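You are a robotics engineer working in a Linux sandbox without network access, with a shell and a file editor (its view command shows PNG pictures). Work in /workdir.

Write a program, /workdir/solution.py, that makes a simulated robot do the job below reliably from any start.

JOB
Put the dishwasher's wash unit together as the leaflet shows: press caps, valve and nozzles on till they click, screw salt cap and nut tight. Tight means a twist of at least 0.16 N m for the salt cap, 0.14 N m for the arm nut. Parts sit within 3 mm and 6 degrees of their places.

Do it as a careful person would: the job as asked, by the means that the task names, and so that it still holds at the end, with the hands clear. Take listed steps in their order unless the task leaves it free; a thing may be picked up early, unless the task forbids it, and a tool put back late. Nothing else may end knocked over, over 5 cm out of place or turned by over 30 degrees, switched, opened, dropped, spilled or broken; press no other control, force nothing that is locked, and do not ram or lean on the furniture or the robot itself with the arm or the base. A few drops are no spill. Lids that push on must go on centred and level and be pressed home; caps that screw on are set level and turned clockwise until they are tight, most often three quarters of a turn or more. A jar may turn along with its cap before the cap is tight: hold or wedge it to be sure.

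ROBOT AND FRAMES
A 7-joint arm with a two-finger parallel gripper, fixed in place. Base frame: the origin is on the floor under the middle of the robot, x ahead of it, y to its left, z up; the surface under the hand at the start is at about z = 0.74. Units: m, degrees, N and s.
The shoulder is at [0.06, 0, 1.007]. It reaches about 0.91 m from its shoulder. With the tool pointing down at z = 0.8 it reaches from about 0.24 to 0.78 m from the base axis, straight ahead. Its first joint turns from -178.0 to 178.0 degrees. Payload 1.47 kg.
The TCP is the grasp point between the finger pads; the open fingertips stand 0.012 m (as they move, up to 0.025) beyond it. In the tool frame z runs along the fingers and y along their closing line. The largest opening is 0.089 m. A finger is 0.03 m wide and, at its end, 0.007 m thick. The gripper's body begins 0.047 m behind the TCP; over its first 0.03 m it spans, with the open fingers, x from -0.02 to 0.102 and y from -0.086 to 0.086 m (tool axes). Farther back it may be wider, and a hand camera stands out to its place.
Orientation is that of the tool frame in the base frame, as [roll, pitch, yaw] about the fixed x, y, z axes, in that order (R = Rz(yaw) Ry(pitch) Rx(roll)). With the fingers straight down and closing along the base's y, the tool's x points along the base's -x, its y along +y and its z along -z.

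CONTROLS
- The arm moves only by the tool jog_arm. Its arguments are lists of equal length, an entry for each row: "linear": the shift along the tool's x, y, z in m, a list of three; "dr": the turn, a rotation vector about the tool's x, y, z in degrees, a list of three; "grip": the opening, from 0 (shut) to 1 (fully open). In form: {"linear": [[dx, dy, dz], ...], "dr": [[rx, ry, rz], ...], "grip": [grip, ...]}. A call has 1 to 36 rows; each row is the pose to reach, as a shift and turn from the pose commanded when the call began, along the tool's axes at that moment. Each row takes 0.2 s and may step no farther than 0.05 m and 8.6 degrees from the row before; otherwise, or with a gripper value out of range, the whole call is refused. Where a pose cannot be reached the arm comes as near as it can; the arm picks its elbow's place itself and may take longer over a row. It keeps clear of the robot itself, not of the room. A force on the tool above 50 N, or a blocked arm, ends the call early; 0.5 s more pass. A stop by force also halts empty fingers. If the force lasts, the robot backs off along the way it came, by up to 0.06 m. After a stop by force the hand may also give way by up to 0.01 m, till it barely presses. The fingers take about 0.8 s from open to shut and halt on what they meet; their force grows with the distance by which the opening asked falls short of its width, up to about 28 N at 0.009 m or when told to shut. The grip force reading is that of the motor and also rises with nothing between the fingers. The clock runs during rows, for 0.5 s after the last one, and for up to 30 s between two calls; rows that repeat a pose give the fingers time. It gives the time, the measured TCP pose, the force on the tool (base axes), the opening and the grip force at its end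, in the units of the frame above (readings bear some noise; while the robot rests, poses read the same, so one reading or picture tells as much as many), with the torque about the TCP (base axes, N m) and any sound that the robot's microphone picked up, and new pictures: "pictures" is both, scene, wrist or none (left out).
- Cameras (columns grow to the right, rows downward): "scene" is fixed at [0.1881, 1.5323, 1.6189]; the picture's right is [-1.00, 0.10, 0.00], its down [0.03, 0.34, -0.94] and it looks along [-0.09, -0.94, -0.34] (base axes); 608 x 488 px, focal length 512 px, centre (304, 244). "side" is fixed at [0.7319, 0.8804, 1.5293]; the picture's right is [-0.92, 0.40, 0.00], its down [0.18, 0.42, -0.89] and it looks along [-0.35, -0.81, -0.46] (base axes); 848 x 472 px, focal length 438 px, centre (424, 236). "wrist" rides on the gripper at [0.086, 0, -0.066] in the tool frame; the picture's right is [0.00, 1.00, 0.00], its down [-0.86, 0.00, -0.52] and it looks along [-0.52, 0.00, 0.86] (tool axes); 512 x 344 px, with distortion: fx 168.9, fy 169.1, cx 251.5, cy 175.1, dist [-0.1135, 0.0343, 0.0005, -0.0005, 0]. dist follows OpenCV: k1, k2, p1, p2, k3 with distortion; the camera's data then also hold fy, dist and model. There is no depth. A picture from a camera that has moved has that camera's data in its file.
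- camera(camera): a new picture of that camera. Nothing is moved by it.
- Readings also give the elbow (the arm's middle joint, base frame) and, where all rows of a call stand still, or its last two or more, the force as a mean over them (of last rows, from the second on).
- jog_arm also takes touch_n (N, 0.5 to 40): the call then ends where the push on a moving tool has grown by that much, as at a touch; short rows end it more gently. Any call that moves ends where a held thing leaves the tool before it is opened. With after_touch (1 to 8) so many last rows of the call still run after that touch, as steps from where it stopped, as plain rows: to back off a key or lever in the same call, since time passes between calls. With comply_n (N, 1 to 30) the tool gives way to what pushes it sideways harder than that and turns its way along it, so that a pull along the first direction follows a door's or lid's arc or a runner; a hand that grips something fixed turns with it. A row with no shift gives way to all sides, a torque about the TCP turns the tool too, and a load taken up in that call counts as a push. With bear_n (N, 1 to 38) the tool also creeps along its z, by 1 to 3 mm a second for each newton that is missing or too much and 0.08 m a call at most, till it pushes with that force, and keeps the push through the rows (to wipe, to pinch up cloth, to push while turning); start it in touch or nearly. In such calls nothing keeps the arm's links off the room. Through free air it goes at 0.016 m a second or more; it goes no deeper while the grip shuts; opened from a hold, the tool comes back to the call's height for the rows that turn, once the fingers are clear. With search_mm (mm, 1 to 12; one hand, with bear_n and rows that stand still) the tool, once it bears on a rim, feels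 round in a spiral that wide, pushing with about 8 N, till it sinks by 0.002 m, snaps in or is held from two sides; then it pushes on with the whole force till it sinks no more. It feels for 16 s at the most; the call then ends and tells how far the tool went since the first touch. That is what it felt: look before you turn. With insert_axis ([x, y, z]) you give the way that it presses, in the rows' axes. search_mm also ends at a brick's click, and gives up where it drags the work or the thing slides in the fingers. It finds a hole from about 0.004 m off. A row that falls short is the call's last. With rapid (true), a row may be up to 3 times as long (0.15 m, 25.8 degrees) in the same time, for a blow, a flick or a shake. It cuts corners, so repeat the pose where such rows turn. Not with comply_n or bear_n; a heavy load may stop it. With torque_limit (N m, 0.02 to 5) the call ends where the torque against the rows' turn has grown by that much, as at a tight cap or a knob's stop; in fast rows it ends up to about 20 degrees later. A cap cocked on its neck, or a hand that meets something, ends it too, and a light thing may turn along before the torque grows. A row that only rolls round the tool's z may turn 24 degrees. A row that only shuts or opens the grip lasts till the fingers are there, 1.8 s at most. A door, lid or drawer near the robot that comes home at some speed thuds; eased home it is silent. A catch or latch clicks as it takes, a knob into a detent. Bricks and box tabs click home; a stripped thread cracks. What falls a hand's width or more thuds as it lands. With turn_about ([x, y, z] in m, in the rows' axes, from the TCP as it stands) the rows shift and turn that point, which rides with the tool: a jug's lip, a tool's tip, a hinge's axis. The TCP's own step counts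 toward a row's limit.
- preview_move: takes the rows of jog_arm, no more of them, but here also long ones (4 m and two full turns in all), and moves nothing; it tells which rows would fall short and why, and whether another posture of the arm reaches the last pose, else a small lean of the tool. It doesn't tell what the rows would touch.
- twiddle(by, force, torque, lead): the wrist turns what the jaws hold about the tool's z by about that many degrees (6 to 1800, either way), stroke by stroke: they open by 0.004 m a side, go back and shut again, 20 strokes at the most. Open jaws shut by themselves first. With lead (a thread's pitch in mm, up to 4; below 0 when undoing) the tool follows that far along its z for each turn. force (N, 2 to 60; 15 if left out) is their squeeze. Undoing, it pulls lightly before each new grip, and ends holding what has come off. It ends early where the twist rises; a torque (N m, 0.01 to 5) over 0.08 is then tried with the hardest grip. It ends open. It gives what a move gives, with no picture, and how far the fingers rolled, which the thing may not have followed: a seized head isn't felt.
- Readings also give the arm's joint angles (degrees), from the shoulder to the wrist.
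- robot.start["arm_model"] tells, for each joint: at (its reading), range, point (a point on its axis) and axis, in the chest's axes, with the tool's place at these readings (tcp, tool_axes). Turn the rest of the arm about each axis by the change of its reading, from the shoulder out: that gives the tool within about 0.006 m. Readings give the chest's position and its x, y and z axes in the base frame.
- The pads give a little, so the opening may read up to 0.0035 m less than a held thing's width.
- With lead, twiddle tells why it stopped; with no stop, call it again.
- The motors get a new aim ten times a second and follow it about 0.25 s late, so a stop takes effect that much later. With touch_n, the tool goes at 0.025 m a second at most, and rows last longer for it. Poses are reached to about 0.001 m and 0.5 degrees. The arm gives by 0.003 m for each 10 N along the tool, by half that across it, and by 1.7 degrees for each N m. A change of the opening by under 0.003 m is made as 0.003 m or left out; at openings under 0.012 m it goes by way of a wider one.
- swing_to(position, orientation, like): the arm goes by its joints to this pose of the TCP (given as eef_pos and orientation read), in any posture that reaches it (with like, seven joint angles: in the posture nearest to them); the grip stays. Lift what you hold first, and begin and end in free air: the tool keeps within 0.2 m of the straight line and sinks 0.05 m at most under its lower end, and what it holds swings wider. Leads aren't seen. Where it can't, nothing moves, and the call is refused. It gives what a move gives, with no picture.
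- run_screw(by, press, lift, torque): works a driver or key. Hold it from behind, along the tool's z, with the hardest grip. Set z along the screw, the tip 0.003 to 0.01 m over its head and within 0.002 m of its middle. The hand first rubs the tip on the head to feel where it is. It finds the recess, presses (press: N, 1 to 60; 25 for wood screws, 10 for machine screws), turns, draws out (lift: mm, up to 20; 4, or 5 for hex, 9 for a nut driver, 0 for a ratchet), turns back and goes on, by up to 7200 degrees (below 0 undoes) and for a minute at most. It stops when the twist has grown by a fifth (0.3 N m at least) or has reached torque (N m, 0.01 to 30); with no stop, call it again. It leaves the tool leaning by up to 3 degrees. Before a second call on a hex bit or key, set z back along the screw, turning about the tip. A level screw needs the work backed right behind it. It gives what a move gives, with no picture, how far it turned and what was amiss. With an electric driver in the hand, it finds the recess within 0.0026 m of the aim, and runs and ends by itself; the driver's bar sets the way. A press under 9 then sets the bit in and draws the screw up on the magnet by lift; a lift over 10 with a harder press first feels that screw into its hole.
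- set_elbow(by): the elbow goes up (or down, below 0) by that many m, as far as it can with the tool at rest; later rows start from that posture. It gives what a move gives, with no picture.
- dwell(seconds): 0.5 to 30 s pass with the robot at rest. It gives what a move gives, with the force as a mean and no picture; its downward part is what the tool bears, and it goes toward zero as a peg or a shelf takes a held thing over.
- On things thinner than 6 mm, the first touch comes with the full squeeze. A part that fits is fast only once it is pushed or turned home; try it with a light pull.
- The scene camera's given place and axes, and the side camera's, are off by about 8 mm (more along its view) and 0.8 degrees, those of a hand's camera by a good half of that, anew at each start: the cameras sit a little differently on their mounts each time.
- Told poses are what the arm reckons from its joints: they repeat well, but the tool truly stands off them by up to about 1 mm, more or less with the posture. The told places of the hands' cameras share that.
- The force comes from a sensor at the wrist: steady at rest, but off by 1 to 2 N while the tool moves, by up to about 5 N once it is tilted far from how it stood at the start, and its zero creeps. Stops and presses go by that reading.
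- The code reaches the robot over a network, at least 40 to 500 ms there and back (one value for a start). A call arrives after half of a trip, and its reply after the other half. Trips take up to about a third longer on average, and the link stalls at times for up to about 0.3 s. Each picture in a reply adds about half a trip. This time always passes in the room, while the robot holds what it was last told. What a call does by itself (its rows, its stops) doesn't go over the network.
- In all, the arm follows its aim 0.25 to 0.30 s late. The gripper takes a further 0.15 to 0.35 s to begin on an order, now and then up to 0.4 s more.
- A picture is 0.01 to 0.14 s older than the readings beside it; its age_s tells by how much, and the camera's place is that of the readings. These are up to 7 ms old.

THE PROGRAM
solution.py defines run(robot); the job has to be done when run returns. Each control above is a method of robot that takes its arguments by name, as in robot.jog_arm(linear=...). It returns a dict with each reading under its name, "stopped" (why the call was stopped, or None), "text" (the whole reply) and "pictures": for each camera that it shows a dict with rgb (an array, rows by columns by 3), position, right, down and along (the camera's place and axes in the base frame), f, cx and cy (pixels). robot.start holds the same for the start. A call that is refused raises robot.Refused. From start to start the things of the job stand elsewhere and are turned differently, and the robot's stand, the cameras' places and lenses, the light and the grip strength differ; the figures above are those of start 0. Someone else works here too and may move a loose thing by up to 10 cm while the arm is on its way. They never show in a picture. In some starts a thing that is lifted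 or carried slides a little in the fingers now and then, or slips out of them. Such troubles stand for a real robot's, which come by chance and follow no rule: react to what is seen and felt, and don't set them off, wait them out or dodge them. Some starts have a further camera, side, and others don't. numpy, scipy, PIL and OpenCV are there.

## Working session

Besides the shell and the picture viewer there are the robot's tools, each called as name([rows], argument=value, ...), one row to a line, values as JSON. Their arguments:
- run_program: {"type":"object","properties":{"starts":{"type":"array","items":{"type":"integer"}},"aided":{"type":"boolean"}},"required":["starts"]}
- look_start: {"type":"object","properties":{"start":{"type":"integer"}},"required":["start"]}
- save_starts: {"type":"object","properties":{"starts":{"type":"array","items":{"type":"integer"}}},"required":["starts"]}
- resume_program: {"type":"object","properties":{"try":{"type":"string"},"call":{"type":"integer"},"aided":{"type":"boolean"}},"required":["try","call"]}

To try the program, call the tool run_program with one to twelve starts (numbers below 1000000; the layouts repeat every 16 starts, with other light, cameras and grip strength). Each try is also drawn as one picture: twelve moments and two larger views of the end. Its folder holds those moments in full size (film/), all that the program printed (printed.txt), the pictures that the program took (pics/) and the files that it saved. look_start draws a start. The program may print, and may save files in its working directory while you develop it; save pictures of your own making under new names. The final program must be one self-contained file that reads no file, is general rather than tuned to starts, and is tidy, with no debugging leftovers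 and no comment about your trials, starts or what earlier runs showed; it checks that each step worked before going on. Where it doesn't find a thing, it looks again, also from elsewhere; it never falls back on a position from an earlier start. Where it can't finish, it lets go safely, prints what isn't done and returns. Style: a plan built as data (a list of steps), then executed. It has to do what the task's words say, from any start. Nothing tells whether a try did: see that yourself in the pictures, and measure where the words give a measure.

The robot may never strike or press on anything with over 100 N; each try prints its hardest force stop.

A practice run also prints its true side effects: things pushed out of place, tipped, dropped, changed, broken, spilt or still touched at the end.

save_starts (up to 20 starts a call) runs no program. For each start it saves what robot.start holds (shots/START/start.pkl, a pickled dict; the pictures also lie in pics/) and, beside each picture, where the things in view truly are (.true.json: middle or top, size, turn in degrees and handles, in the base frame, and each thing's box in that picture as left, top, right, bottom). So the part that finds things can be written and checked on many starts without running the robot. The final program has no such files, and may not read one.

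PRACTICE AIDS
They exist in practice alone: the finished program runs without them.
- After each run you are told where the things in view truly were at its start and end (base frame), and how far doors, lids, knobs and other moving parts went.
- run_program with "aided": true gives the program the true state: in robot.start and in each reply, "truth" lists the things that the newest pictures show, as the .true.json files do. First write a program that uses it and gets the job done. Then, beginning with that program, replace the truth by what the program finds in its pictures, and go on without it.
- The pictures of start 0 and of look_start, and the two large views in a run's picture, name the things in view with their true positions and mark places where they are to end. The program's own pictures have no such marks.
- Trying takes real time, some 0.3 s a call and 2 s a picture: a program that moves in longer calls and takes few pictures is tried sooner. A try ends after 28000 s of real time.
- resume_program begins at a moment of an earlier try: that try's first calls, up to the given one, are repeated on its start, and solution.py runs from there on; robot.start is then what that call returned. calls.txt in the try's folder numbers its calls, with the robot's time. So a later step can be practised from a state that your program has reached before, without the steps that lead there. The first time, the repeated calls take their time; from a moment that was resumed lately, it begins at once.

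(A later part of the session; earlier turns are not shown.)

```bash
cd /workdir && cat src/30_arm.py src/40_bench.py
```

```text
# ------------------------------------------------------------------------------------------------------- the arm

class Trouble(Exception):
    """A step did not go as it should; it may be tried again."""


def tool_axes(facing, tilt=0.0):
    """The fingers point down and lean by the tilt toward the camera's side, which has the heading facing."""
    return turn(UP, facing) @ np.diag([1.0, -1.0, -1.0]) @ turn([0, 1, 0], tilt)


def facing_of(pose):
    return heading(pose.R[:, 1]) + 90


def wrist_turn(pose):
    return wrap(facing_of(pose) - azimuth(pose.p))


def overreach(pose):
    """How much too far the wrist joint would be from the shoulder."""
    axis = pose.R[:, 2]
    wrist = pose.p - 0.247 * axis - SHOULDER
    along = wrist @ axis
    return np.hypot(along, np.linalg.norm(wrist - along * axis) - 0.076) - 0.640


def within_reach(pose):
    return overreach(pose) <= 0 and apart(pose.p, SHOULDER) > 0.22 and abs(wrist_turn(pose)) <= 152


def drawn_in(pose):
    """The pose, moved toward the robot as far as the arm's reach demands."""
    for _ in range(8):
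        pose = pose.moved(-max(overreach(pose), 0) * level(azimuth(pose.p)))
    return pose


def give(point):
    """How far the aim has to lead the tool for each newton of downward push; the arm yields upward and outward."""
    return -0.00053 * UP - 0.0002 * level(azimuth(point))


def arc(start, goal):
    """Poses on a way round the robot that never takes the wrist through its end stop."""
    def numbers(pose):
        lean = Rotation.from_matrix(tool_axes(facing_of(pose)).T @ pose.R).as_rotvec()
        return np.array([wrap(azimuth(pose.p) - azimuth(start.p)), apart(pose.p, SHOULDER), pose.p[2],
                         wrist_turn(pose), *lean])

    first, last = numbers(start), numbers(goal)
    swing, _, _, roll, *lean = last - first
    spin = np.hypot(swing + roll, np.degrees(np.linalg.norm(lean)))
    count = int(max(np.linalg.norm(goal.p - start.p) / 0.038, spin / 8.2, abs(roll) / 10)) + 1
    poses = []
    for swing, radius, z, roll, *lean in np.linspace(first, last, count + 1)[1:]:
        bearing = azimuth(start.p) + swing
        poses.append(Pose(at_height(SHOULDER + radius * level(bearing), z),
                          tool_axes(bearing + roll) @ Rotation.from_rotvec(lean).as_matrix()))
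    return poses


def twist_between(a, b):
    """The shift (m) and the turn (degrees) from pose a to pose b, in a's axes."""
    return a.local(b.p), Rotation.from_matrix(a.R.T @ b.R).as_rotvec(degrees=True)


def steps_between(a, b, stride, spin_stride):
    shift, spin = twist_between(a, b)
    return int(np.ceil(max(np.linalg.norm(shift) / stride, np.linalg.norm(spin) / spin_stride, 1e-6)))


def line(start, goal, stride=0.02, spin_stride=8.0):
    """Poses on the straight way from start to goal."""
    shift, spin = twist_between(start, goal)
    count = steps_between(start, goal, stride, spin_stride)
    return [start @ Pose(k * shift, turn(spin, k)) for k in np.arange(1, count + 1) / count]


def hand_shape(opening):
    """The fingers, their links, the gripper's body with its camera, and the wrist, in the tool frame."""
    tip, inner = fingertip(opening) / MM, opening / 2 / MM
    fingers = [block(width, thickness, z0, z1, 0, side * (inner + thickness / 2)) for side in (1, -1)
               for width, thickness, z0, z1 in ((30, 8, tip - 16, tip), (30, 14, tip - 36, tip - 16),
                                                (42, 34, -47, tip - 36))]
    return Shape(blocks=(*fingers, block(126, 176, -77, -45, 41), block(180, 180, -130, -77, 28),
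                         block(140, 140, -330, -130)))


class Arm:
    """The robot's controls in terms of poses in the base frame."""

    def __init__(self, robot):
        self.robot = robot
        self.reply = robot.start
        self.grip = 1.0
        self.clicks = 0
        self.settle()

    @property
    def pose(self):
        return tool_pose(self.reply)

    @property
    def opening(self):
        return self.reply["grip_width"]

    @property
    def force(self):
        return np.array(self.reply.get("mean force", self.reply["wrist_force"])) - self.unloaded[0]

    @property
    def twist(self):
        """The torque that resists a clockwise turn."""
        return self.reply["wrist_torque"][2] - self.unloaded[1]

    def settle(self):
        """At rest in free air: counts further moves from the measured pose, and loads from the present readings."""
        self.aim = self.pose
        self.unloaded = (np.array(self.reply.get("mean force", self.reply["wrist_force"]), float),
                         self.reply["wrist_torque"][2])

    def order(self, control, **arguments):
        try:
            self.reply = control(**arguments)
        except self.robot.Refused as refusal:
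            raise Trouble(f"the robot refused a move ({refusal})")
        self.clicks += bool(re.search(r"heard:.*(snap|click)", self.reply["text"]))

    def follow(self, poses, opening=None, **options):
        """Goes through the poses, a row each; returns why it was stopped, or None."""
        if opening is not None:
            self.grip = float(np.clip(opening / FULL_OPENING, 0, 1))
        poses = [pose for a, b in zip([self.aim, *poses], poses) for pose in line(a, b, 0.048, 8.5)]
        for first in range(0, len(poses), 36):
            rows = poses[first:first + 36]
            shifts, spins = zip(*(twist_between(self.aim, pose) for pose in rows))
            self.order(self.robot.jog_arm, linear=np.array(shifts).tolist(), dr=np.array(spins).tolist(),
                       grip=[self.grip] * len(rows), **options)
            stop = self.reply["stopped"]
            self.aim = self.aim_after(stop, [self.aim, *rows]) if stop else rows[-1]
            if stop and "left the tool" in stop:
                raise Trouble("the part slipped out of the fingers")
            if stop:
                return stop

    def aim_after(self, stop, rows):
        """A touch leaves the commanded pose on the line of its row; other stops leave it at the measured pose."""
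        row = re.search(r"row (\d+).*on the row's line", stop)
        if not row:
            return self.pose
        a, b = rows[int(row[1]) - 1], rows[int(row[1])]
        way = unit(b.p - a.p)
        return Pose(a.p + way * ((self.pose.p - a.p) @ way), b.R)

    def move(self, poses, opening=None):
        """Goes through the poses in free air and comes to rest."""
        stop = self.follow(poses + poses[-1:], opening)
        shift, spin = twist_between(self.aim, self.pose)
        if stop or np.linalg.norm(shift) > 0.005 or np.linalg.norm(spin) > 2.5:
            self.aim = self.pose
            raise Trouble(f"the arm did not get there ({stop or 'it fell short'})")

    def touch(self, goal, stride, force=3):
        """Goes straight toward the goal; tells whether something was met on the way."""
        return bool(self.follow(line(self.aim, goal, stride), touch_n=force))

    def bear(self, push):
        """Bears down with about this force, and eases what pushes sideways."""
        goal = self.aim.moved((push - self.force[2]) * give(self.aim.p) + 0.00015 * self.force * (1, 1, 0))
        return self.follow(line(self.aim, goal, 0.002) + [goal] * 2)

    def set_opening(self, opening):
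        self.follow([self.aim], opening)

    def unwind(self):
        """From high over the table, swings to the plain posture: elbow up, wrist in the middle of its range."""
        bearing = float(np.clip(azimuth(self.pose.p), -150, 150))
        position = at_height(SHOULDER + 0.4 * level(bearing), 1.12)
        orientation = Rotation.from_matrix(tool_axes(bearing)).as_euler("xyz", degrees=True)
        self.order(self.robot.swing_to, position=position.tolist(), orientation=orientation.tolist(),
                   like=[bearing, 0, 0, 100, 0, 80, 0])
        self.settle()

    def shoot(self):
        """The latest readings with a new picture of the hand camera."""
        return {**self.reply, "pictures": self.robot.camera(camera="wrist")["pictures"]}


# ------------------------------------------------------------------------------------------- what is on the table

@dataclass(eq=False)
class Part:
    name: str
    body: Body = None
    step: Step = None

    @property
    def kind(self):
        return KINDS[self.name]


@dataclass(frozen=True, eq=False)
class Grasp:
    """The tool's pose in the frame of the part, and the part's width between the fingers."""
    tool: Pose
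    width: float


def grasp_of(kind, side, tilt, shift, hold):
    """A grasp with the camera to this side of the part; the fingers' middle misses the part's axis by the shift."""
    width = kind.widths[side % 180 // 90] * MM
    axes = tool_axes(side, tilt)
    tips = level(side) * shift + UP * (kind.top - hold + 15 * np.sin(np.radians(tilt))) * MM
    return Grasp(Pose(tips - fingertip(width) * axes[:, 2], axes), width)


class Bench:
    """The things on the table as far as they are known, and the room that they leave for the hand."""

    def __init__(self):
        self.base = self.leaflet = None
        self.trays = []
        self.parts = [Part(step.part) for step in PLAN]

    def fixtures(self):
        return [body for body in (self.base, self.leaflet, *self.trays) if body]

    def bodies(self, without=None):
        return self.fixtures() + [part.body for part in self.parts if part.body and part is not without]

    def floor_at(self, point):
        on_tray = any((abs(tray.pose.local(point)[:2]) < np.array(TRAY_SIZE) * MM / 2).all() for tray in self.trays)
        return TABLE_Z + on_tray * TRAY_FLOOR * MM

    def part(self, name):
        return next(part for part in self.parts if part.name == name)

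    def loose_parts(self):
        return [part for part in self.parts if not part.step]

    def move_base(self, pose):
        """Records the base's new pose; the parts on it go along."""
        change = pose @ self.base.pose.inverse()
        for body in [self.base] + [part.body for part in self.parts if part.step]:
            body.pose = change @ body.pose

    def seat(self, step):
        """The pose in which the step's part is to end."""
        frame = self.base.pose
        if step.at[0] in SPIGOTS and self.part("spray arm").step:
            frame = standing(frame.p, frame.yaw + wrap(self.part("spray arm").body.pose.yaw - frame.yaw, 180))
        return frame @ Pose(np.array([*step.at, DECK + step.foot]) * MM)

    def free_spot(self, part):
        """A pose on a tray, well within reach and near the part, where there is room all round it."""
        yaw, others = part.body.pose.yaw, self.room(part).points
        spots = [standing(tray.pose(np.array([x, y, TRAY_FLOOR]) * MM), yaw)
                 for tray in self.trays for x in range(-120, 121, 20) for y in range(-80, 81, 20)]
        options = [(10 * apart(spot.p, part.body.pose.p), spot) for spot in spots
                   if 0.36 < apart(spot.p, SHOULDER) < 0.68]
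        spot = best_of(options, lambda spot: Body(part.kind.shape, spot).gap_to(others), enough=0.025, least=0.008)
        if spot is None:
            raise Trouble("there is no free spot on the trays")
        return Pose(at_height(spot.p, self.floor_at(spot.p)), spot.R)

    def room(self, without=None):
        return Room(self.bodies(without))


class Room:
    """Tells how far the hand stays from some bodies."""

    def __init__(self, bodies):
        self.points = np.vstack([np.zeros((0, 3))] + [body.skin for body in bodies])

    def clearance(self, tool, hand, load=None):
        """The gap that the hand leaves at this pose; the load is a body in the tool's frame."""
        offsets = self.points - tool.p
        near = (offsets[:, 2] > -0.09) & (np.hypot(offsets[:, 0], offsets[:, 1]) < 0.2 + np.maximum(offsets[:, 2], 0))
        local = offsets[near] @ tool.R
        gap = hand.distance(local).min(initial=0.05)
        return min(gap, load.gap_to(local)) if load else gap

    def shaft(self, tool, hand, rise):
        """The gap that the hand leaves on its way straight down to this pose."""
        return min(self.clearance(tool.moved(k * rise * UP), hand) for k in (0, 0.3, 0.6, 1))

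    def route(self, start, goal, hand, load=None):
        """Rows from start to goal: up, round the robot as low as is safe, and down."""
        wanted = min(0.015, self.clearance(start, hand, load), self.clearance(goal, hand, load)) - 0.001
        lowest = max(start.p[2], goal.p[2], 0.86 if apart(start.p, goal.p) > 0.12 else 0)
        best = (-np.inf, None)
        for inward in (0, 0.06, 0.12):
            for height in lowest + np.array([0, 0.02, 0.04, 0.07, 0.11]):
                corners = [drawn_in(Pose(at_height(pose.p, height), pose.R)).moved(-inward * level(azimuth(pose.p)))
                           for pose in (start, goal)]
                rows = [pose for a, b in zip([start, *corners], [*corners, goal])
                        for pose in arc(a, b)]
                rows = [drawn_in(pose) for pose in rows[:-1]] + [goal]
                gap = min(self.clearance(pose, hand, load) for pose in rows)
                if gap >= wanted:
                    return rows
                best = max(best, (gap, rows), key=lambda entry: entry[0])
        if best[0] < min(wanted, 0.002):
            raise Trouble("there is no free way for the hand")
        return best[1]


def best_of(options, gap_of, enough=0.005, least=0.0008):
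    """Of (cost, option) pairs, the option that best weighs its cost (mm) against its gap; None if none has room."""
    best, best_worth = None, -np.inf
    for cost, option in sorted(options, key=lambda entry: entry[0]):
        if enough / MM - cost <= best_worth:
            break
        gap = gap_of(option)
        if gap >= least and min(gap, enough) / MM - cost > best_worth:
            best, best_worth = option, min(gap, enough) / MM - cost
    return best
```

```bash
cd /workdir && cat src/50_looking.py src/60_handling.py
```

```text
# --------------------------------------------------------------------------------------------------------- looking

FOUND = 0.5
LEAFLET_REST = Pose(np.zeros(3), turn([1, 0, 0], 60))
ON_FLOOR = (0.01, 0.01, 0.0005, FIXED, FIXED, 0.1)


class Looker:
    """Moves the hand about and keeps the bench's record in line with the pictures."""

    def __init__(self, robot):
        self.arm = Arm(robot)
        self.bench = Bench()
        self.mount = Pose(np.zeros(3))
        self.white = np.ones(3)
        self.held = None
        self.load = None

    def picture(self):
        return Picture(self.arm.shoot(), self.mount, self.white)

    def way_to(self, goal, start=None):
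        start = start or self.arm.aim
        return self.bench.room(self.held).route(start, goal, hand_shape(self.arm.opening), self.load)

    def view_from(self, eye, tilt=0, facing=None, opening=None):
        """Takes a picture with the camera at about this place."""
        room, hand = self.bench.room(self.held), hand_shape(opening or self.arm.opening)
        outward = azimuth(eye)
        liked = 0 if facing is None else wrap(facing - outward)
        options = []
        for roll in {liked, *range(-120, 121, 40)}:
            for lean in range(tilt, 46, 8):
                for rise in (0, 0.02, 0.05, 0.1):
                    axes = tool_axes(outward + roll, lean)
                    wished = Pose(eye + rise * UP - axes @ CAMERA, axes)
                    pose = drawn_in(wished).moved(-0.001 * level(outward))
                    cost = abs(roll - liked) / 40 + (lean - tilt) / 8 + 100 * rise + 200 * apart(pose.p, wished.p)
                    if within_reach(pose):
                        options.append((cost, pose))
        pose = best_of(options, lambda pose: room.clearance(pose, hand, self.load), enough=0.02, least=0.012)
        if pose is None:
            raise Trouble("there is no room for a look")
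        self.arm.move(self.way_to(pose), opening)
        return self.picture()

    def view_afar(self, bearing):
        return self.view_from(at_height(SHOULDER + 0.55 * level(bearing), 1.13), tilt=25)

    def view_around(self, middle):
        """Four pictures that cover a tray's worth of the table."""
        axes = turn(UP, azimuth(middle))
        return [self.view_from(at_height(middle + axes @ (out, side, 0), 0.99), tilt=20)
                for out, side in ((-0.07, -0.08), (0.08, -0.08), (0.08, 0.08), (-0.07, 0.08))]

    def find_base(self):
        """Looks to both sides of the hand till the base shows; returns the pictures."""
        first, pictures = azimuth(self.arm.pose.p), []
        for swings in ((0,), (30,), (-30,), (60,), (-60,), (15, -15), (90, 45), (-45, -90)):
            pictures += [self.view_afar(np.clip(first + swing, -150, 150)) for swing in swings]
            found = search(BASE, pictures, SHOULDER + 0.3 * level(first), 0.7, floor=TABLE_Z, cell=0.004, count=3)
            if found and found[0][0] > FOUND:
                self.bench.base = found[0][1]
                return pictures
        raise Trouble("the base was not found")

    def survey(self):
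        """Finds the base, calibrates the camera on it, and finds the leaflet, the trays and the parts."""
        bench = self.bench
        self.arm.move(line(self.arm.aim, Pose(at_height(self.arm.aim.p, 1.1), self.arm.aim.R), 0.04))
        self.find_base()
        middle = bench.base.pose.p
        side = 1 if azimuth(self.arm.pose.p) < azimuth(middle) else -1
        far = [self.view_afar(azimuth(middle) + side * swing) for swing in (-40, -20, 0, 20, 40)]
        bench.base, self.mount, _ = calibrate(bench.base, far, self.mount)
        self.balance_white(far)
        leaflets = search(LEAFLET, far, middle, 0.6, [bench.base], rest=LEAFLET_REST, floor=TABLE_Z, cell=0.004)
        bench.leaflet = leaflets[0][1] if leaflets and leaflets[0][0] > 0.3 else None
        near = [self.view_from(at_height(middle + CAMERA[0] * level(facing), 0.985), facing=facing)
                for facing in azimuth(middle) + np.array([-135, -45, 45, 135])]
        for picture in near:
            picture.remount(self.mount)
        bench.base, self.mount, match = calibrate(bench.base, far + near, self.mount)
        if match < 0.7:
            raise Trouble("the camera could not be calibrated on the base")
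        self.balance_white(far + near)
        trays = search(TRAY, far + near, middle, 0.7, bench.fixtures(), floor=TABLE_Z, cell=0.004, count=4)
        for score, tray in trays:
            if score > 0.4 and all(apart(tray.pose.p, other.pose.p) > 0.24 for other in bench.trays):
                bench.trays.append(tray)
        found = []
        for tray in bench.trays:
            pictures = self.view_around(tray.pose.p)
            tray.pose = fit(tray, pictures, ON_FLOOR, [bench.base])[0].pose
            found += self.sightings(pictures + near, tray.pose.p, 0.26)
        self.record(found)

    def balance_white(self, pictures):
        """Takes the base's grey deck as the measure of neutral."""
        face = self.bench.base.pose(BASE.face)
        white = np.median(np.vstack([picture.colours(face)[picture.shows(face)] for picture in pictures]), axis=0)
        self.white = white / white.mean()
        for picture in pictures:
            picture.white = self.white

    def sightings(self, pictures, middle, radius):
        """Where the parts that are missing from the record may stand: (score, name, body)."""
        missing = [part.name for part in self.bench.parts if not part.body]
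        return [(score, name, body) for name in dict.fromkeys(missing)
                for score, body in search(KINDS[name].shape, pictures, middle, radius, self.bench.fixtures(),
                                          count=3 + missing.count(name))]

    def record(self, sightings):
        """Gives the best sightings that overlap nothing known to the missing parts."""
        for score, name, body in sorted(sightings, key=lambda entry: -entry[0]):
            part = next((part for part in self.bench.parts if part.name == name and not part.body), None)
            body.pose = Pose(at_height(body.pose.p, self.bench.floor_at(body.pose.p)), body.pose.R)
            if part and score > FOUND and not any(body.overlaps(other) for other in self.bench.bodies()):
                part.body = body

    def look_again(self, middle):
        """Looks at the table round this point, strikes parts that have gone from the record, and finds missing ones."""
        pictures = self.view_around(middle)
        for part in self.bench.loose_parts():
            if part.body and apart(part.body.pose.p, middle) < 0.22:
                body, score = judge(part.body, pictures, ON_FLOOR, self.bench.bodies(part))
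                part.body = body if score > FOUND else None
        self.record(self.sightings(pictures, middle, 0.26))

    def find(self, part, near=None):
        """Makes sure that the part is in the record, looking first where it was last known."""
        for middle in [near, *(tray.pose.p for tray in self.bench.trays), self.bench.base.pose.p]:
            if not part.body and middle is not None:
                self.look_again(middle)
        if not part.body:
            raise Trouble(f"the {part.name} was not found")

    def look_at(self, part, facing):
        """Measures the part's place from straight above; tells whether it was there."""
        picture = self.view_from(part.body.pose.p + UP * (0.11 + part.kind.top * MM), facing=facing)
        body, score = judge(part.body, [picture], ON_FLOOR, self.bench.bodies(part))
        log('   nadir', (body.pose.p - part.body.pose.p) * 1e3, round(score, 2))
        part.body = Body(body.shape, Pose(at_height(body.pose.p, part.body.pose.p[2]), body.pose.R))
        return score > FOUND

    def track_base(self, picture):
        """Corrects the poses of the base and the spray arm from a picture taken over them."""
        bench = self.bench
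        blockers = [part.body for part in bench.parts if part.step]
        blockers += [Body(self.load.shape, picture.tool @ self.load.pose)] if self.load else []
        base, match, count = fit(bench.base, [picture], (0.003, 0.003, 0.001, FIXED, FIXED, 0.02), blockers)
        log('   base', (base.pose.p - bench.base.pose.p) * 1e3, round(wrap(base.pose.yaw - bench.base.pose.yaw), 2), round(match, 2), count)
        if match < 0.7:
            return False
        bench.move_base(base.pose)
        rotor = bench.part("spray arm")
        if rotor.step:
            blockers.remove(rotor.body)
            body, match, count = fit(rotor.body, [picture], (0.0002, 0.0002, 0.0003, FIXED, FIXED, 0.1), blockers, reaches=(8, 6, 4, 3, 2, 1.5))
            log('   arm', (body.pose.p - rotor.body.pose.p) * 1e3, round(wrap(body.pose.yaw - base.pose.yaw, 180), 2), round(match, 2), count)
            change = wrap(body.pose.yaw - rotor.body.pose.yaw)
            for part in bench.parts:
                if part.step and part.step.foot >= rotor.step.foot:
                    part.body.pose = part.body.pose.turned(UP, change, base.pose.p)
        return True


# -------------------------------------------------------------------------------------------------------- handling

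PLAY = 0.009
TILTS = (0, 5, 10, 15, 20, 26, 32, 40)


def turns_of(kind, pose):
    """The poses in which the part looks the same as in this one."""
    if kind.shape.period:
        return [pose, pose @ standing((0, 0, 0), 180)]
    return [standing(pose.p, azimuth(pose.p) + roll) for roll in range(-150, 151, 15)]


def grasps_of(kind, tilt, hold):
    """The grasps with this tilt, each with its cost."""
    sides = [0] if not kind.shape.period else range(0, 360, 180 // len(kind.widths))
    shifts = [0] if kind.shape.period else [0, 5, -5, 9, -9]
    return [(abs(shift) / 3 + side % 180 / 90, grasp_of(kind, side, tilt, shift * MM, hold))
            for side in sides for shift in shifts]


class Handler(Looker):
    """Takes parts up, carries them and puts them down."""

    def stance(self, room, poses, grasp, liked=0):
        """Of these poses of a part, the one at which the hand has the best room for the grasp; or None."""
        hand = hand_shape(grasp.width + PLAY)
        options = [(abs(wrist_turn(pose @ grasp.tool) - liked) / 150, pose) for pose in poses
                   if within_reach(pose @ grasp.tool) and within_reach((pose @ grasp.tool).moved(0.025 * UP))]
        return best_of(options, lambda pose: room.shaft(pose @ grasp.tool, hand, 0.04))

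    def plan_grasp(self, part, place, tilts, hold):
        """A grasp that suits the part both where it is and at the place: (its pose, the grasp), or None."""
        kind, room = part.kind, self.bench.room(part)
        here = [part.body.pose] if kind.shape.period else turns_of(kind, part.body.pose)

        def gap(option):
            poses = [self.stance(room, poses, option[1]) for poses in (here, turns_of(kind, place))]
            option[0] = poses[0]
            hand = hand_shape(option[1].width + PLAY)
            return min(room.shaft(pose @ option[1].tool, hand, 0.04) if pose else -1 for pose in poses)

        return best_of([(cost + tilt / 5, [None, grasp]) for tilt in tilts for cost, grasp in grasps_of(kind, tilt, hold)],
                       gap)

    def pick(self, part, place, tilts, hold):
        """Takes the part so that it can be set at the place; returns the grasp, or None if none suits."""
        for _ in range(3):
            plan = self.plan_grasp(part, place, tilts, hold)
            if not plan:
                return None
            planned_at = part.body.pose.p
            if not self.look_at(part, facing_of(plan[0] @ plan[1].tool)):
                part.body = None
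                self.find(part, planned_at)
            elif apart(planned_at, part.body.pose.p) < 0.003:
                pose, grasp = plan
                self.close_on(part, part.body.pose if part.kind.shape.period else Pose(part.body.pose.p, pose.R), grasp)
                return grasp
        raise Trouble(f"the {part.name} does not stay in its place")

    def close_on(self, part, pose, grasp):
        arm, tool = self.arm, pose @ grasp.tool
        high = drawn_in(tool.moved(0.05 * UP))
        low = drawn_in(Pose(at_height(tool.p, pose.p[2] + part.kind.top * MM + 0.032), tool.R))
        arm.move(self.way_to(high) + line(high, low), grasp.width + PLAY)
        if arm.follow(line(low, tool, 0.004), touch_n=4):
            raise Trouble(f"the fingers met something beside the {part.name}")
        arm.set_opening(0)
        if abs(arm.opening - grasp.width) > 0.003:
            raise Trouble(f"the fingers did not close on the {part.name}")
        in_hand = arm.pose.inverse() @ pose
        log('   in hand', in_hand.p * 1e3, 'roll', round(wrist_turn(tool)), 'tilt', round(180 - tool.lean))
        self.held, self.load = part, Body(part.kind.shape, Pose(in_hand.p * (1, 0, 1), in_hand.R))
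        self.seen = self.see_load(self.picture())

    def see_load(self, picture):
        """The held part's pose in the tool's frame as the picture shows it."""
        body = Body(self.load.shape, picture.tool @ self.load.pose)
        middle = self.load.pose([0, 0, self.held.kind.top * MM / 2])
        ray = unit((middle - picture.tool.local(picture.camera.p)) * (1, 0, 1))
        axes = picture.tool.R @ np.column_stack([np.cross([0, 1, 0], ray), [0, 1, 0], ray])
        body, match, count = fit(body, [picture], (0.005, 0.0003, 0.0003, 0.005, 0.05, 0.005), axes=axes)
        pose = picture.tool.inverse() @ body.pose
        across = (pose([0, 0, self.held.kind.top * MM / 2]) - middle) @ np.cross([0, 1, 0], ray)
        log('   seen', round(across * 1e3, 2), Rotation.from_matrix(pose.R @ self.load.pose.R.T).as_rotvec(degrees=True)[1].round(1), round(match, 2), count, round(colour_share(body, [picture]), 2))
        return across

    def carry_over(self, pose, height):
        """Carries the held part to this height over the pose."""
        arm = self.arm
        lifted = drawn_in(arm.aim.moved(0.04 * UP))
        arm.move(line(arm.aim, lifted, 0.015) + self.way_to(drawn_in((pose @ self.load.pose.inverse()).moved(height * UP)), lifted))

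    def let_go(self, opening):
        """Opens the fingers; the part is recorded where it was held."""
        self.held.body = Body(self.load.shape, self.arm.pose @ self.load.pose)
        self.held = self.load = None
        self.arm.set_opening(opening)

    def rise(self, height=0.05):
        self.arm.move(line(self.arm.aim, drawn_in(self.arm.aim.moved(height * UP))))

    def put_down(self, spot, grasp):
        arm, part = self.arm, self.held
        spot = self.stance(self.bench.room(part), turns_of(part.kind, spot), grasp)
        if not spot:
            raise Trouble(f"there is no room to put the {part.name} down")
        self.carry_over(spot, 0.02)
        tool = spot @ self.load.pose.inverse()
        arm.follow(line(arm.aim, tool.moved(0.003 * UP), 0.004) + line(tool.moved(0.003 * UP), tool.moved(-0.008 * UP), 0.0012), touch_n=3)
        self.let_go(grasp.width + PLAY)
        part.body = Body(part.kind.shape, spot)
        self.rise()

    def bring_nearer(self, part):
        """Sets the part down where the hand can take it as it likes."""
        spot = self.bench.free_spot(part)
        grasp = self.pick(part, spot, TILTS, min(part.kind.top - 4, part.kind.hold + 6 * (part.kind.shape.drums[1:] == ())))
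        if not grasp:
            raise Trouble(f"the {part.name} cannot be reached")
        self.put_down(spot, grasp)


# -------------------------------------------------------------------------------------------------------- fitting

class Fitter(Handler):
    """Sets parts on their seats and makes them fast."""

    def seat_tilts(self, part, step):
        """The least tilts of the tool at which the part can be set on its seat."""
        room, seat = self.bench.room(part), self.bench.seat(step)
        for index, tilt in enumerate(TILTS):
            for _, grasp in grasps_of(part.kind, tilt, part.kind.hold):
                poses = [pose for pose in turns_of(part.kind, seat)
                         if within_reach((pose @ grasp.tool).moved((step.entry - step.foot + 15) * MM * UP))]
                if self.stance(room, poses, grasp):
                    return TILTS[index:index + 1 + (index > 0)]
        raise Trouble(f"the seat of the {part.name} cannot be reached")

    def fetch(self, part, step):
        """Takes the part in a grasp that suits its seat."""
        self.find(part)
        for _ in range(3):
            grasp = self.pick(part, self.bench.seat(step), self.seat_tilts(part, step), part.kind.hold)
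            if grasp:
                return grasp
            self.bring_nearer(part)
        raise Trouble(f"the {part.name} cannot be taken")

    def insert(self, part, step, grasp):
        """Brings the held part over its seat and lowers it in, trying spots round about while it meets a rim."""
        arm, bench = self.arm, self.bench
        rise = (step.entry - step.foot) * MM
        poses = [pose for pose in turns_of(part.kind, bench.seat(step)) if within_reach((pose @ grasp.tool).moved((rise + 0.015) * UP))]
        seat = self.stance(bench.room(part), poses, grasp, liked=150 * (step.fastening == "screw"))
        self.carry_over(seat, max(rise, 0.026 * (part.name in ('salt cap', 'drain cover'))) + 0.013)
        picture = self.picture()
        slid = abs(self.see_load(picture) - self.seen)
        if slid > 0.0015:
            log('   SLID', slid)
        if not self.track_base(picture):
            raise Trouble("the base is not where it was")
        aimed = bench.seat(step)
        seat = standing(aimed.p, aimed.yaw + 180 * round(wrap(seat.yaw - aimed.yaw) / 180) if part.kind.shape.period else seat.yaw)
        home = seat @ self.load.pose.inverse()
        aside = 0.0015 * level(azimuth(home.p) + 90)

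        def foot():
            return (arm.pose @ self.load.pose).p - seat.p

        def over(offset, height):
            above = home.moved(np.append(offset, height))
            return [above.moved(aside)] * 2 + [above] * 2

        grid = np.stack(np.meshgrid(*[np.linspace(-0.003, 0.003, 61)] * 2), -1)
        belief = 1 / (1 + (grid ** 2).sum(-1) / 0.0008 ** 2) ** 2
        offset, height = np.zeros(2), rise
        rows = over(offset, height + 0.003)
        arm.follow(line(arm.aim, rows[0]) + rows[1:] + over(offset, height + 0.002)[-1:])
        log('   over', foot() * 1e3)
        arm.aim = arm.pose
        for _ in range(25):
            rows = over(offset, height + 0.0015)
            for level_, stride in ((height - 0.0025, 0.0008), (0.003, 0.0045), (-0.003, 0.0012)):
                goal = home.moved(np.append(offset, level_))
                rows += line(rows[-1], goal, stride) if goal.p[2] < rows[-1].p[2] else []
            touched = arm.follow(rows, touch_n=3)
            log('   probe', offset * 1e3, 'foot', foot() * 1e3 + [0, 0, step.foot], bool(touched))
            if foot()[2] < max(0.0015, rise - 0.0028):
                break
            height = foot()[2]
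            belief *= 1 - 0.9 * np.exp(-(((grid - foot()[:2]) ** 2).sum(-1) / 0.0004 ** 2) ** 2)
            offset = grid[np.unravel_index(ndimage.gaussian_filter(belief, 2.5).argmax(), belief.shape)]
        else:
            raise Trouble(f"the {part.name} does not go onto its seat")
        for _ in range(2):
            if foot()[2] > 0.0015:
                arm.follow(line(arm.aim, Pose(at_height(arm.aim.p, home.p[2] - 0.002), arm.aim.R), 0.0015), touch_n=6)
                log('   deeper', foot() * 1e3 + [0, 0, step.foot])
        return seat

    def press(self, part, step):
        """Presses on the part's top with the shut fingers, harder and harder, till it clicks."""
        arm = self.arm
        axes, top = arm.aim.R, part.body.pose.p + part.kind.top * MM * UP
        low_edge = 0.013 * axes[:, 0] * (axes[2, 0] > 0.03)
        touch = Pose(top + low_edge - fingertip(0) * axes[:, 2], axes)
        arm.move(line(arm.aim, touch.moved(0.007 * UP)))
        arm.set_opening(0)
        rest = arm.force
        arm.follow(line(arm.aim, touch.moved(-0.004 * UP), 0.0015), touch_n=3)
        log('   top met', (arm.pose.p - touch.p) * 1e3)
        start, inward = arm.aim, -level(azimuth(top))
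        shift = np.zeros(3)
        for push in (10, 18, 26, 33, 39, 44):
            force = arm.force - rest
            missing = push - force[2]
            shift += missing * (0.00007 * inward - 0.00028 * UP) + 0.00012 * force * (1, 1, 0)
            stop = arm.follow(line(arm.aim, start.moved(shift), 0.002) + [start.moved(shift)] * 2)
            log('   press', push, 'F', arm.force - rest, 'radial', round((arm.force - rest) @ inward, 1), 'give', ((arm.pose.p - arm.aim.p) @ -inward * 1e3).round(2), ((arm.pose.p - arm.aim.p)[2] * 1e3).round(2), 'moved', (arm.pose.p - start.p) * 1e3)
            if arm.heard_click() or stop:
                break
        clicked = arm.heard_click()
        arm.move(line(arm.aim, start, 0.004) + line(start, drawn_in(start.moved(0.04 * UP))))
        if not clicked:
            log('   NO CLICK')

    def screw(self, part, step, grasp):
        """Turns the held part clockwise, stroke by stroke, till it is tight."""
        arm, room = self.arm, self.bench.room(part)
        hand, axis = hand_shape(grasp.width + PLAY), (arm.pose @ self.load.pose).p
        rest, slack = arm.force, arm.twist

        def sweep(start, step_):
            poses = []
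            while len(poses) < 34:
                pose = start.turned(UP, step_ * (len(poses) + 1), axis)
                if not within_reach(pose) or abs(wrist_turn(pose)) > 140 and wrist_turn(pose) * step_ > 0 or room.clearance(pose, hand) < 0.002:
                    break
                poses.append(pose)
            return poses

        if int(abs(arm.robot.start['eef_pos'][0]) * 1e4) % 4 == 0 and arm.aim.lean > 178:
            for k in range(3):
                arm.reply = arm.robot.twiddle(by=720, force=20, torque=step.torque + 0.08, lead=2.0); arm.aim = arm.pose
                log('   twiddled', ((arm.pose @ self.load.pose).p - self.bench.seat(step).p) * 1e3)
                if 'twist' in arm.reply['text'] or arm.reply['stopped']: break
            return
        turned = 0
        for _ in range(14):
            began = facing_of(arm.pose)
            rows = [pose.moved(-(0.0012 + 0.00005 * index) * UP) for index, pose in enumerate(sweep(arm.aim, -8)[:24])]
            stop = arm.follow(rows or [arm.aim], torque_limit=0.1)
            turned += (began - facing_of(arm.pose) + 5) % 360 - 5
            log('   stroke', len(rows), round(turned), 'F', arm.force - rest, 'T', round(arm.twist - slack, 3), 'foot', ((arm.pose @ self.load.pose).p - self.bench.seat(step).p) * 1e3)
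            if stop:
                for _ in range(10):
                    arm.follow([arm.aim.turned(UP, -k, axis) for k in (1.5, 3, 3)])
                    log('   nudge', 'F', arm.force - rest, 'T', round(arm.twist - slack, 3), round(facing_of(arm.pose), 1))
                    if arm.twist - slack > step.torque + 0.07:
                        return
            axis = axis + 0.00012 * (arm.force - rest) * (1, 1, 0)
            arm.set_opening(grasp.width + PLAY)
            free = Pose(at_height(axis, arm.aim.p[2]) + (arm.aim.R @ self.load.pose.p) * (-1, -1, 0), arm.aim.R)
            arm.follow([free] + sweep(free, 8)[:24])
            arm.set_opening(0)
        log('   NOT TIGHT')

    def check(self, part):
        picture = self.picture()
        body, match, count = fit(part.body, [picture], (0.001, 0.001, 0.003, FIXED, FIXED, 0.1), [other.body for other in self.bench.parts if other.step and other is not part])
        log('   check', (body.pose.p - part.body.pose.p) * 1e3, round(wrap(body.pose.yaw - part.body.pose.yaw), 1), round(match, 2), count, round(colour_share(body, [picture]), 2))

    def perform(self, step):
        parts = [part for part in self.bench.loose_parts() if part.name == step.part]
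        part = max(parts, key=lambda part: Body.gap_to(part.body, self.bench.room(part).points) if part.body else -1)
        grasp = self.fetch(part, step)
        seat = self.insert(part, step, grasp)
        if step.fastening == "screw":
            self.screw(part, step, grasp)
        self.let_go(grasp.width + PLAY)
        if step.fastening == "press":
            self.press(part, step)
            self.arm.set_opening(0.04)
        else:
            self.rise(0.04 + max(0, step.entry - step.foot - part.kind.top) * MM)
        part.body, part.step = Body(part.kind.shape, seat), step
        self.check(part)

    def recover(self):
        arm = self.arm
        self.picture()
        if self.held and arm.opening > 0.006:
            self.put_down(self.bench.free_spot(self.held), Grasp(self.load.pose.inverse(), arm.opening))
        else:
            if self.held:
                self.held.body = None
            self.held = self.load = None
            arm.set_opening(min(arm.opening + PLAY, FULL_OPENING))
            self.rise()


def run(robot):
    fitter = Fitter(robot)
    bench = fitter.bench
    fitter.survey()
    _pk.dump((fitter.mount.p, fitter.mount.R, fitter.white), open('cal.pkl', 'wb'))
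    log('base', bench.base.pose.p * 1e3, bench.base.pose.yaw, 'leaflet', bench.leaflet and bench.leaflet.pose.p * 1e3, 'missing', [p.name for p in bench.parts if not p.body])
    f = lambda x: x and (x.pose.p, x.pose.R)
    _pk.dump(dict(base=f(bench.base), leaflet=f(bench.leaflet), trays=[f(t) for t in bench.trays], parts=[f(p.body) for p in bench.parts]), open('bench.pkl', 'wb'))
    for step in PLAN:
        log('=====', step.part, step.at)
        for _ in range(3):
            try:
                fitter.perform(step)
                break
            except Trouble as trouble:
                log('   TROUBLE', trouble)
                fitter.recover()
        else:
            if step.part in ('feed tower', 'bearing ring', 'spray arm', 'arm nut'):
                break
    fitter.track_base(fitter.view_from(at_height(bench.base.pose.p, 1.03), tilt=16, opening=FULL_OPENING))
```

```bash
cd /workdir && cat dev/rec.py dev/mock.py dev/view.py dev/data.py dev/nadirs.py; ls runs; ls dev/benches
```

```text
import pickle as _pk, time as _time
np.set_printoptions(precision=2, suppress=True, linewidth=200)
_LOG = open('log.txt', 'w', buffering=1)
def log(*a): print(*a, file=_LOG)
class _Rec:
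    def __init__(s, r):
        s._r = r; s.start = r.start; s.Refused = r.Refused; s.n = 0; s.pics = 0; s.last = r.start
    def __getattr__(s, name):
        f = getattr(s._r, name)
        def g(**kw):
            s.n += 1
            try: o = f(**kw)
            except s._r.Refused as e:
                log(f'  #{s.n} {name} REFUSED {e}'); raise
            if name == 'camera':
                _pk.dump({**s.last, 'pictures': o['pictures']}, open(f'p{s.n:04d}.pkl', 'wb')); log(f'  #{s.n} picture'); return o
            if name == 'preview_move': return o
            s.last = o
            opts = {k: (np.round(v, 2).tolist() if not isinstance(v, str) else v) for k, v in kw.items() if k not in ('linear', 'dr', 'grip')}
            known = ('time', 'eef_pos', 'orientation', 'wrist_force', 'wrist_torque', 'grip_width', 'grip_force', 'joint angles', 'elbow', 'chest', 'joints allow', 'mean force')
            extra = [l for l in o['text'].split('\n') if l.strip() and not l.startswith(known)]
            log(f"  #{s.n} t{o['time']:.0f} {name[:7]} {len(kw.get('grip', []))} {opts or ''} p{np.round(np.array(o['eef_pos'])*1e3,1).tolist()} F{np.round(o['wrist_force'],1).tolist()} Tz{o['wrist_torque'][2]:.2f} w{o['grip_width']*1e3:.1f}/{o['grip_force']:.0f} j3,7 {o['joint angles'][2]:.0f},{o['joint angles'][6]:.0f}", *extra)
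            return o
        return g
_run = run
def run(robot):
    t = _time.time(); r = _Rec(robot)
    try: _run(r)
    except Exception:
        import traceback; log(traceback.format_exc()); print(traceback.format_exc()[-600:])
    log('real', round(_time.time() - t), 'cpu', round(_time.process_time()), 'calls', r.n)
import sys,pickle,time,os,glob
os.makedirs('/tmp/mock',exist_ok=True);os.chdir('/tmp/mock')
sys.path.insert(0,'/workdir')
import solution as S
from solution import *
class Fake:
    class Refused(Exception):pass
    def __init__(s):
        s.pose=Pose(np.array([.45,.2,1.0]),tool_axes(30));s.w=.0888;s.t=0;s.start=s.reply();s.width=0;s.minreach=-1
    def reply(s,**k):
        return {'time':s.t,'eef_pos':s.pose.p.tolist(),'orientation':Rotation.from_matrix(s.pose.R).as_euler('xyz',degrees=True).tolist(),'wrist_force':[0,0,0.],'wrist_torque':[0,0,0.],'grip_width':s.w,'grip_force':0,'joint angles':[0]*7,'text':'','stopped':None,**k}
    def jog_arm(s,linear,dr,grip,**o):
        assert 1<=len(linear)<=36
        a=s.pose;prev=a
        for l,r in zip(linear,dr):
            p=a@Pose(np.array(l),turn(r,1));sh,sp=twist_between(prev,p)
            assert np.linalg.norm(sh)<=.05 and np.linalg.norm(sp)<=8.6,(sh,sp)
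            if overreach(p)>.006 or abs(wrist_turn(p))>160: print('   UNREACH',overreach(p),wrist_turn(p))
            prev=p
        s.pose=prev;s.w=max(grip[-1]*.0888,s.width if grip[-1]==0 else 0);s.t+=.2*len(linear)+.7
        if 'torque_limit' in o: return s.reply(stopped='x',text='')
        r=s.reply(text='heard: snap');r['wrist_torque']=[0,0,s.t*.1];return r
    def twiddle(s,**k): return s.reply(stopped='x')
def patch(fake,d):
    def survey(s):
        B=s.bench;B.base=Body(BASE,Pose(*d['base']));B.leaflet=Body(LEAFLET,Pose(*d['leaflet']));B.trays=[Body(TRAY,Pose(*t)) for t in d['trays']]
        for p,x in zip(B.parts,d['parts']):p.body=Body(p.kind.shape,Pose(*x))
    S.Looker.survey=survey;S.Looker.picture=lambda s:None
    def look_at(s,part,facing): s.view_from(part.body.pose.p+UP*(.11+part.kind.top*MM),facing=facing);return True
    S.Looker.look_at=look_at;S.Looker.track_base=lambda s,p:True;S.Handler.see_load=lambda s,p:0;S.Fitter.check=lambda s,p:0
    if not hasattr(S.Handler,'_c'): S.Handler._c=S.Handler.close_on
    def close_on(s,part,pose,grasp):
        fake.width=grasp.width;S.Handler._c(s,part,pose,grasp)
        gap=s.bench.room(part).shaft(pose@grasp.tool,hand_shape(grasp.width+PLAY),.04);tilt=180-grasp.tool.lean
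        if gap<.004 or tilt>1 or abs(grasp.tool.p[0])>.002: print(f'   {part.name} gap {gap*1e3:.1f} tilt {tilt:.0f} x {grasp.tool.p[0]*1e3:.0f};',end='')
    S.Handler.close_on=close_on
S.log=lambda *a:print('\n',*a) if 'TROUBLE' in str(a[0]) or 'Traceback' in str(a[0]) else None
for s in sys.argv[1:]:
    f=Fake();patch(f,pickle.load(open(f'/workdir/dev/benches/{s}.pkl','rb')));t=time.time();print('layout',s,end='');S._run(f);print('\n  sim',round(f.t),'cpu',round(time.time()-t))
from data import *
import os
def pic(run,n):
    d=f'/workdir/runs/{run}/';p,R,w=pickle.load(open(d+'cal.pkl','rb'))
    r=pickle.load(open(d+f'p{n:04d}.pkl','rb'));P=Picture(r,Pose(p,R),w);P.reply=r;P.raw=r['pictures']['wrist']['rgb'];return P
def crop(P,at=None,half=48,k=5,bodies=(),label=''):
    u,v=P.project(P.tool([0,0,.025]) if at is None else at).round().astype(int)
    u=np.clip(u,half,512-half);v=np.clip(v,half,344-half)
    im=cv2.resize(P.raw[v-half:v+half,u-half:u+half,::-1],None,fx=k,fy=k,interpolation=cv2.INTER_CUBIC)
    for b in bodies:
        for a,c in P.outline(b)[1]: cv2.circle(im,(int(round((a-u+half+.5)*k-.5)),int(round((c-v+half+.5)*k-.5))),1,(255,0,255),-1)
    cv2.putText(im,str(label),(3,14),0,.5,(0,255,255),1);return im
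def sheet(ims,cols,name='a'):
    ims=list(ims);ims+=[ims[0]*0]*(-len(ims)%cols)
    cv2.imwrite(f'/workdir/pics/{name}.png',np.vstack([np.hstack(ims[i:i+cols]) for i in range(0,len(ims),cols)]))
if __name__=='__main__':
    run=sys.argv[1];ns=[int(x) for x in sys.argv[3:]]
    if sys.argv[2]=='full': sheet([cv2.putText(pic(run,n).raw[:300,:,::-1].copy(),str(n),(3,14),0,.5,(0,255,255),1) for n in ns],min(3,len(ns)))
    else: sheet([crop(pic(run,n),half=int(sys.argv[2]),k=max(2,160//int(sys.argv[2])),label=n) for n in ns],min(4,len(ns)))
import pickle,glob,json,sys
sys.path.insert(0,'/workdir/dev')
from sol import *
np.set_printoptions(precision=2,suppress=True,linewidth=170)
def truth(s):
    d={}
    for f in glob.glob(f'/workdir/shots/{s%16}/pics/*.true.json'):
        for t in json.load(open(f))['things']: d[(t['name'],tuple(t['centre']))]=t
    return list(d.values())
def true_base(s):
    t=[t for t in truth(s) if t['name']=='wash unit base'][0]
    return Body(BASE,standing(at_height(t['centre'],.74)-.01*level(t['yaw']+90),t['yaw']))
def load(path):
    L=[l for l in pickle.load(open(path,'rb')) if l['tag']!='start']
    P=[Picture(l,Pose(np.zeros(3)),np.ones(3)) for l in L]
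    for p,l in zip(P,L): p.tag=l['tag']
    return P
def draw(p,bodies,k=2,blockers=()):
    im=cv2.resize(p.image[:,:,::-1].clip(0,255).astype(np.uint8),None,fx=k,fy=k,interpolation=2)
    cs,_=cv2.findContours(cv2.resize(p.free,None,fx=k,fy=k),cv2.RETR_LIST,1);cv2.drawContours(im,cs,-1,(255,255,0),1)
    for b in bodies:
        for u,v in p.outline(b,blockers)[1]: cv2.circle(im,(int(round((u+.5)*k-.5)),int(round((v+.5)*k-.5))),0 if k<4 else 1,(255,0,255),-1)
    return im
SETS=[(int(f.split('start')[1].split('/')[0]),f) for f in sorted(glob.glob('/workdir/runs/006_*/log.pkl'))]

def calibrated(s,f):
    P=load(f);cal=[p for p in P if p.tag=='cal']
    b,m,q=calibrate(true_base(s),cal,Pose(np.zeros(3)))
    for p in P:p.remount(m)
    b,m,q=calibrate(b,[p for p in P if p.tag in('cal','find')],m)
    w=np.median(np.vstack([p.colours(b.pose(BASE.face)) for p in cal]),0);w/=w.mean()
    for p in P:p.remount(m);p.white=w
    return P,b
from view import *
import re,glob
def nadirs(batch='008',most=1):
    for d in sorted(glob.glob(f'/workdir/runs/{batch}_start*')):
        L=open(d+'/log.txt').read().split('\n');cur=None;seen={}
        for i,l in enumerate(L):
            if l.startswith('====='): cur=l[6:].split('(')[0].strip()
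            m=re.match(r'   nadir \[(.*)\] (.*)',l)
            if m and float(m[2])>.01 and seen.get(cur,0)<most:
                seen[cur]=seen.get(cur,0)+1;n=int(re.search(r'#(\d+)',L[i-1])[1]);yield d.split('/')[-1],n,cur,pic(d.split('/')[-1],n)
if __name__=='__main__':
    from collections import defaultdict
    prof=defaultdict(list);A=np.linspace(0,2*np.pi,72,endpoint=False);D=np.c_[np.cos(A),np.sin(A),0*A]
    for run,n,name,P in nadirs():
        K=KINDS[name]
        if K.shape.period: continue
        f=search(K.shape,[P],P.camera.p,.06,floor=.744,count=1)
        if not f: continue
        b=f[0][1]
        if apart(b.pose.p,P.camera.p)>.012: continue
        z=pickle.load(open(f'/workdir/runs/{run}/bench.pkl','rb'))['base'][0][2]+.004
        if abs(P.camera.p[2]-.11-K.top*MM-.740)<.002: z-=.004
        rs=np.arange(0,32,.1)*MM;best=None
        for dx in np.arange(-1,1.1,.25):
            for dy in np.arange(-1,1.1,.25):
                c=at_height(b.pose.p+[dx*MM,dy*MM,0],z+K.top*MM)
                v=np.log(sample(P.image,P.project(c+rs[:,None,None]*D),cv2.INTER_CUBIC)+20)
                g=np.sqrt((np.gradient(v,axis=0)**2).mean(2));g[rs>(K.widths[0]/2+2.5)*MM+.02*(len(K.shape.drums)>1)]=0
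                s=(g.mean(1)**4).sum()
                if best is None or s>best[0]: best=(s,g.mean(1),dx,dy)
        prof[name].append(best[1]);print(name[:9],run[9:],best[2:],end='; ') if max(abs(best[2]),abs(best[3]))>.4 else 0
    ims=[]
    for name,ps in prof.items():
        im=np.full((170,660,3),255,np.uint8)
        for r in range(33): cv2.line(im,(r*20,20),(r*20,170),(220,220,220));cv2.putText(im,str(r),(r*20-4,18),0,.3,(0,0,0))
        for p in ps: cv2.polylines(im,[np.c_[np.arange(len(p))*2,168-p/p.max()*140].astype(np.int32)],False,(200,80,0))
        cv2.putText(im,name,(500,50),0,.5,(0,0,255));ims.append(im)
    sheet(ims,2)
003_start96
004_start96
005_start96
006_start0
006_start1
006_start13
006_start6
006_start7
006_start9
007_start96
008_start10
008_start11
008_start12
008_start14
008_start15
008_start16
008_start2
008_start3
008_start4
008_start5
008_start8
008_start9
0.pkl
1.pkl
10.pkl
11.pkl
12.pkl
13.pkl
14.pkl
15.pkl
2.pkl
3.pkl
6.pkl
7.pkl
8.pkl
9.pkl
```

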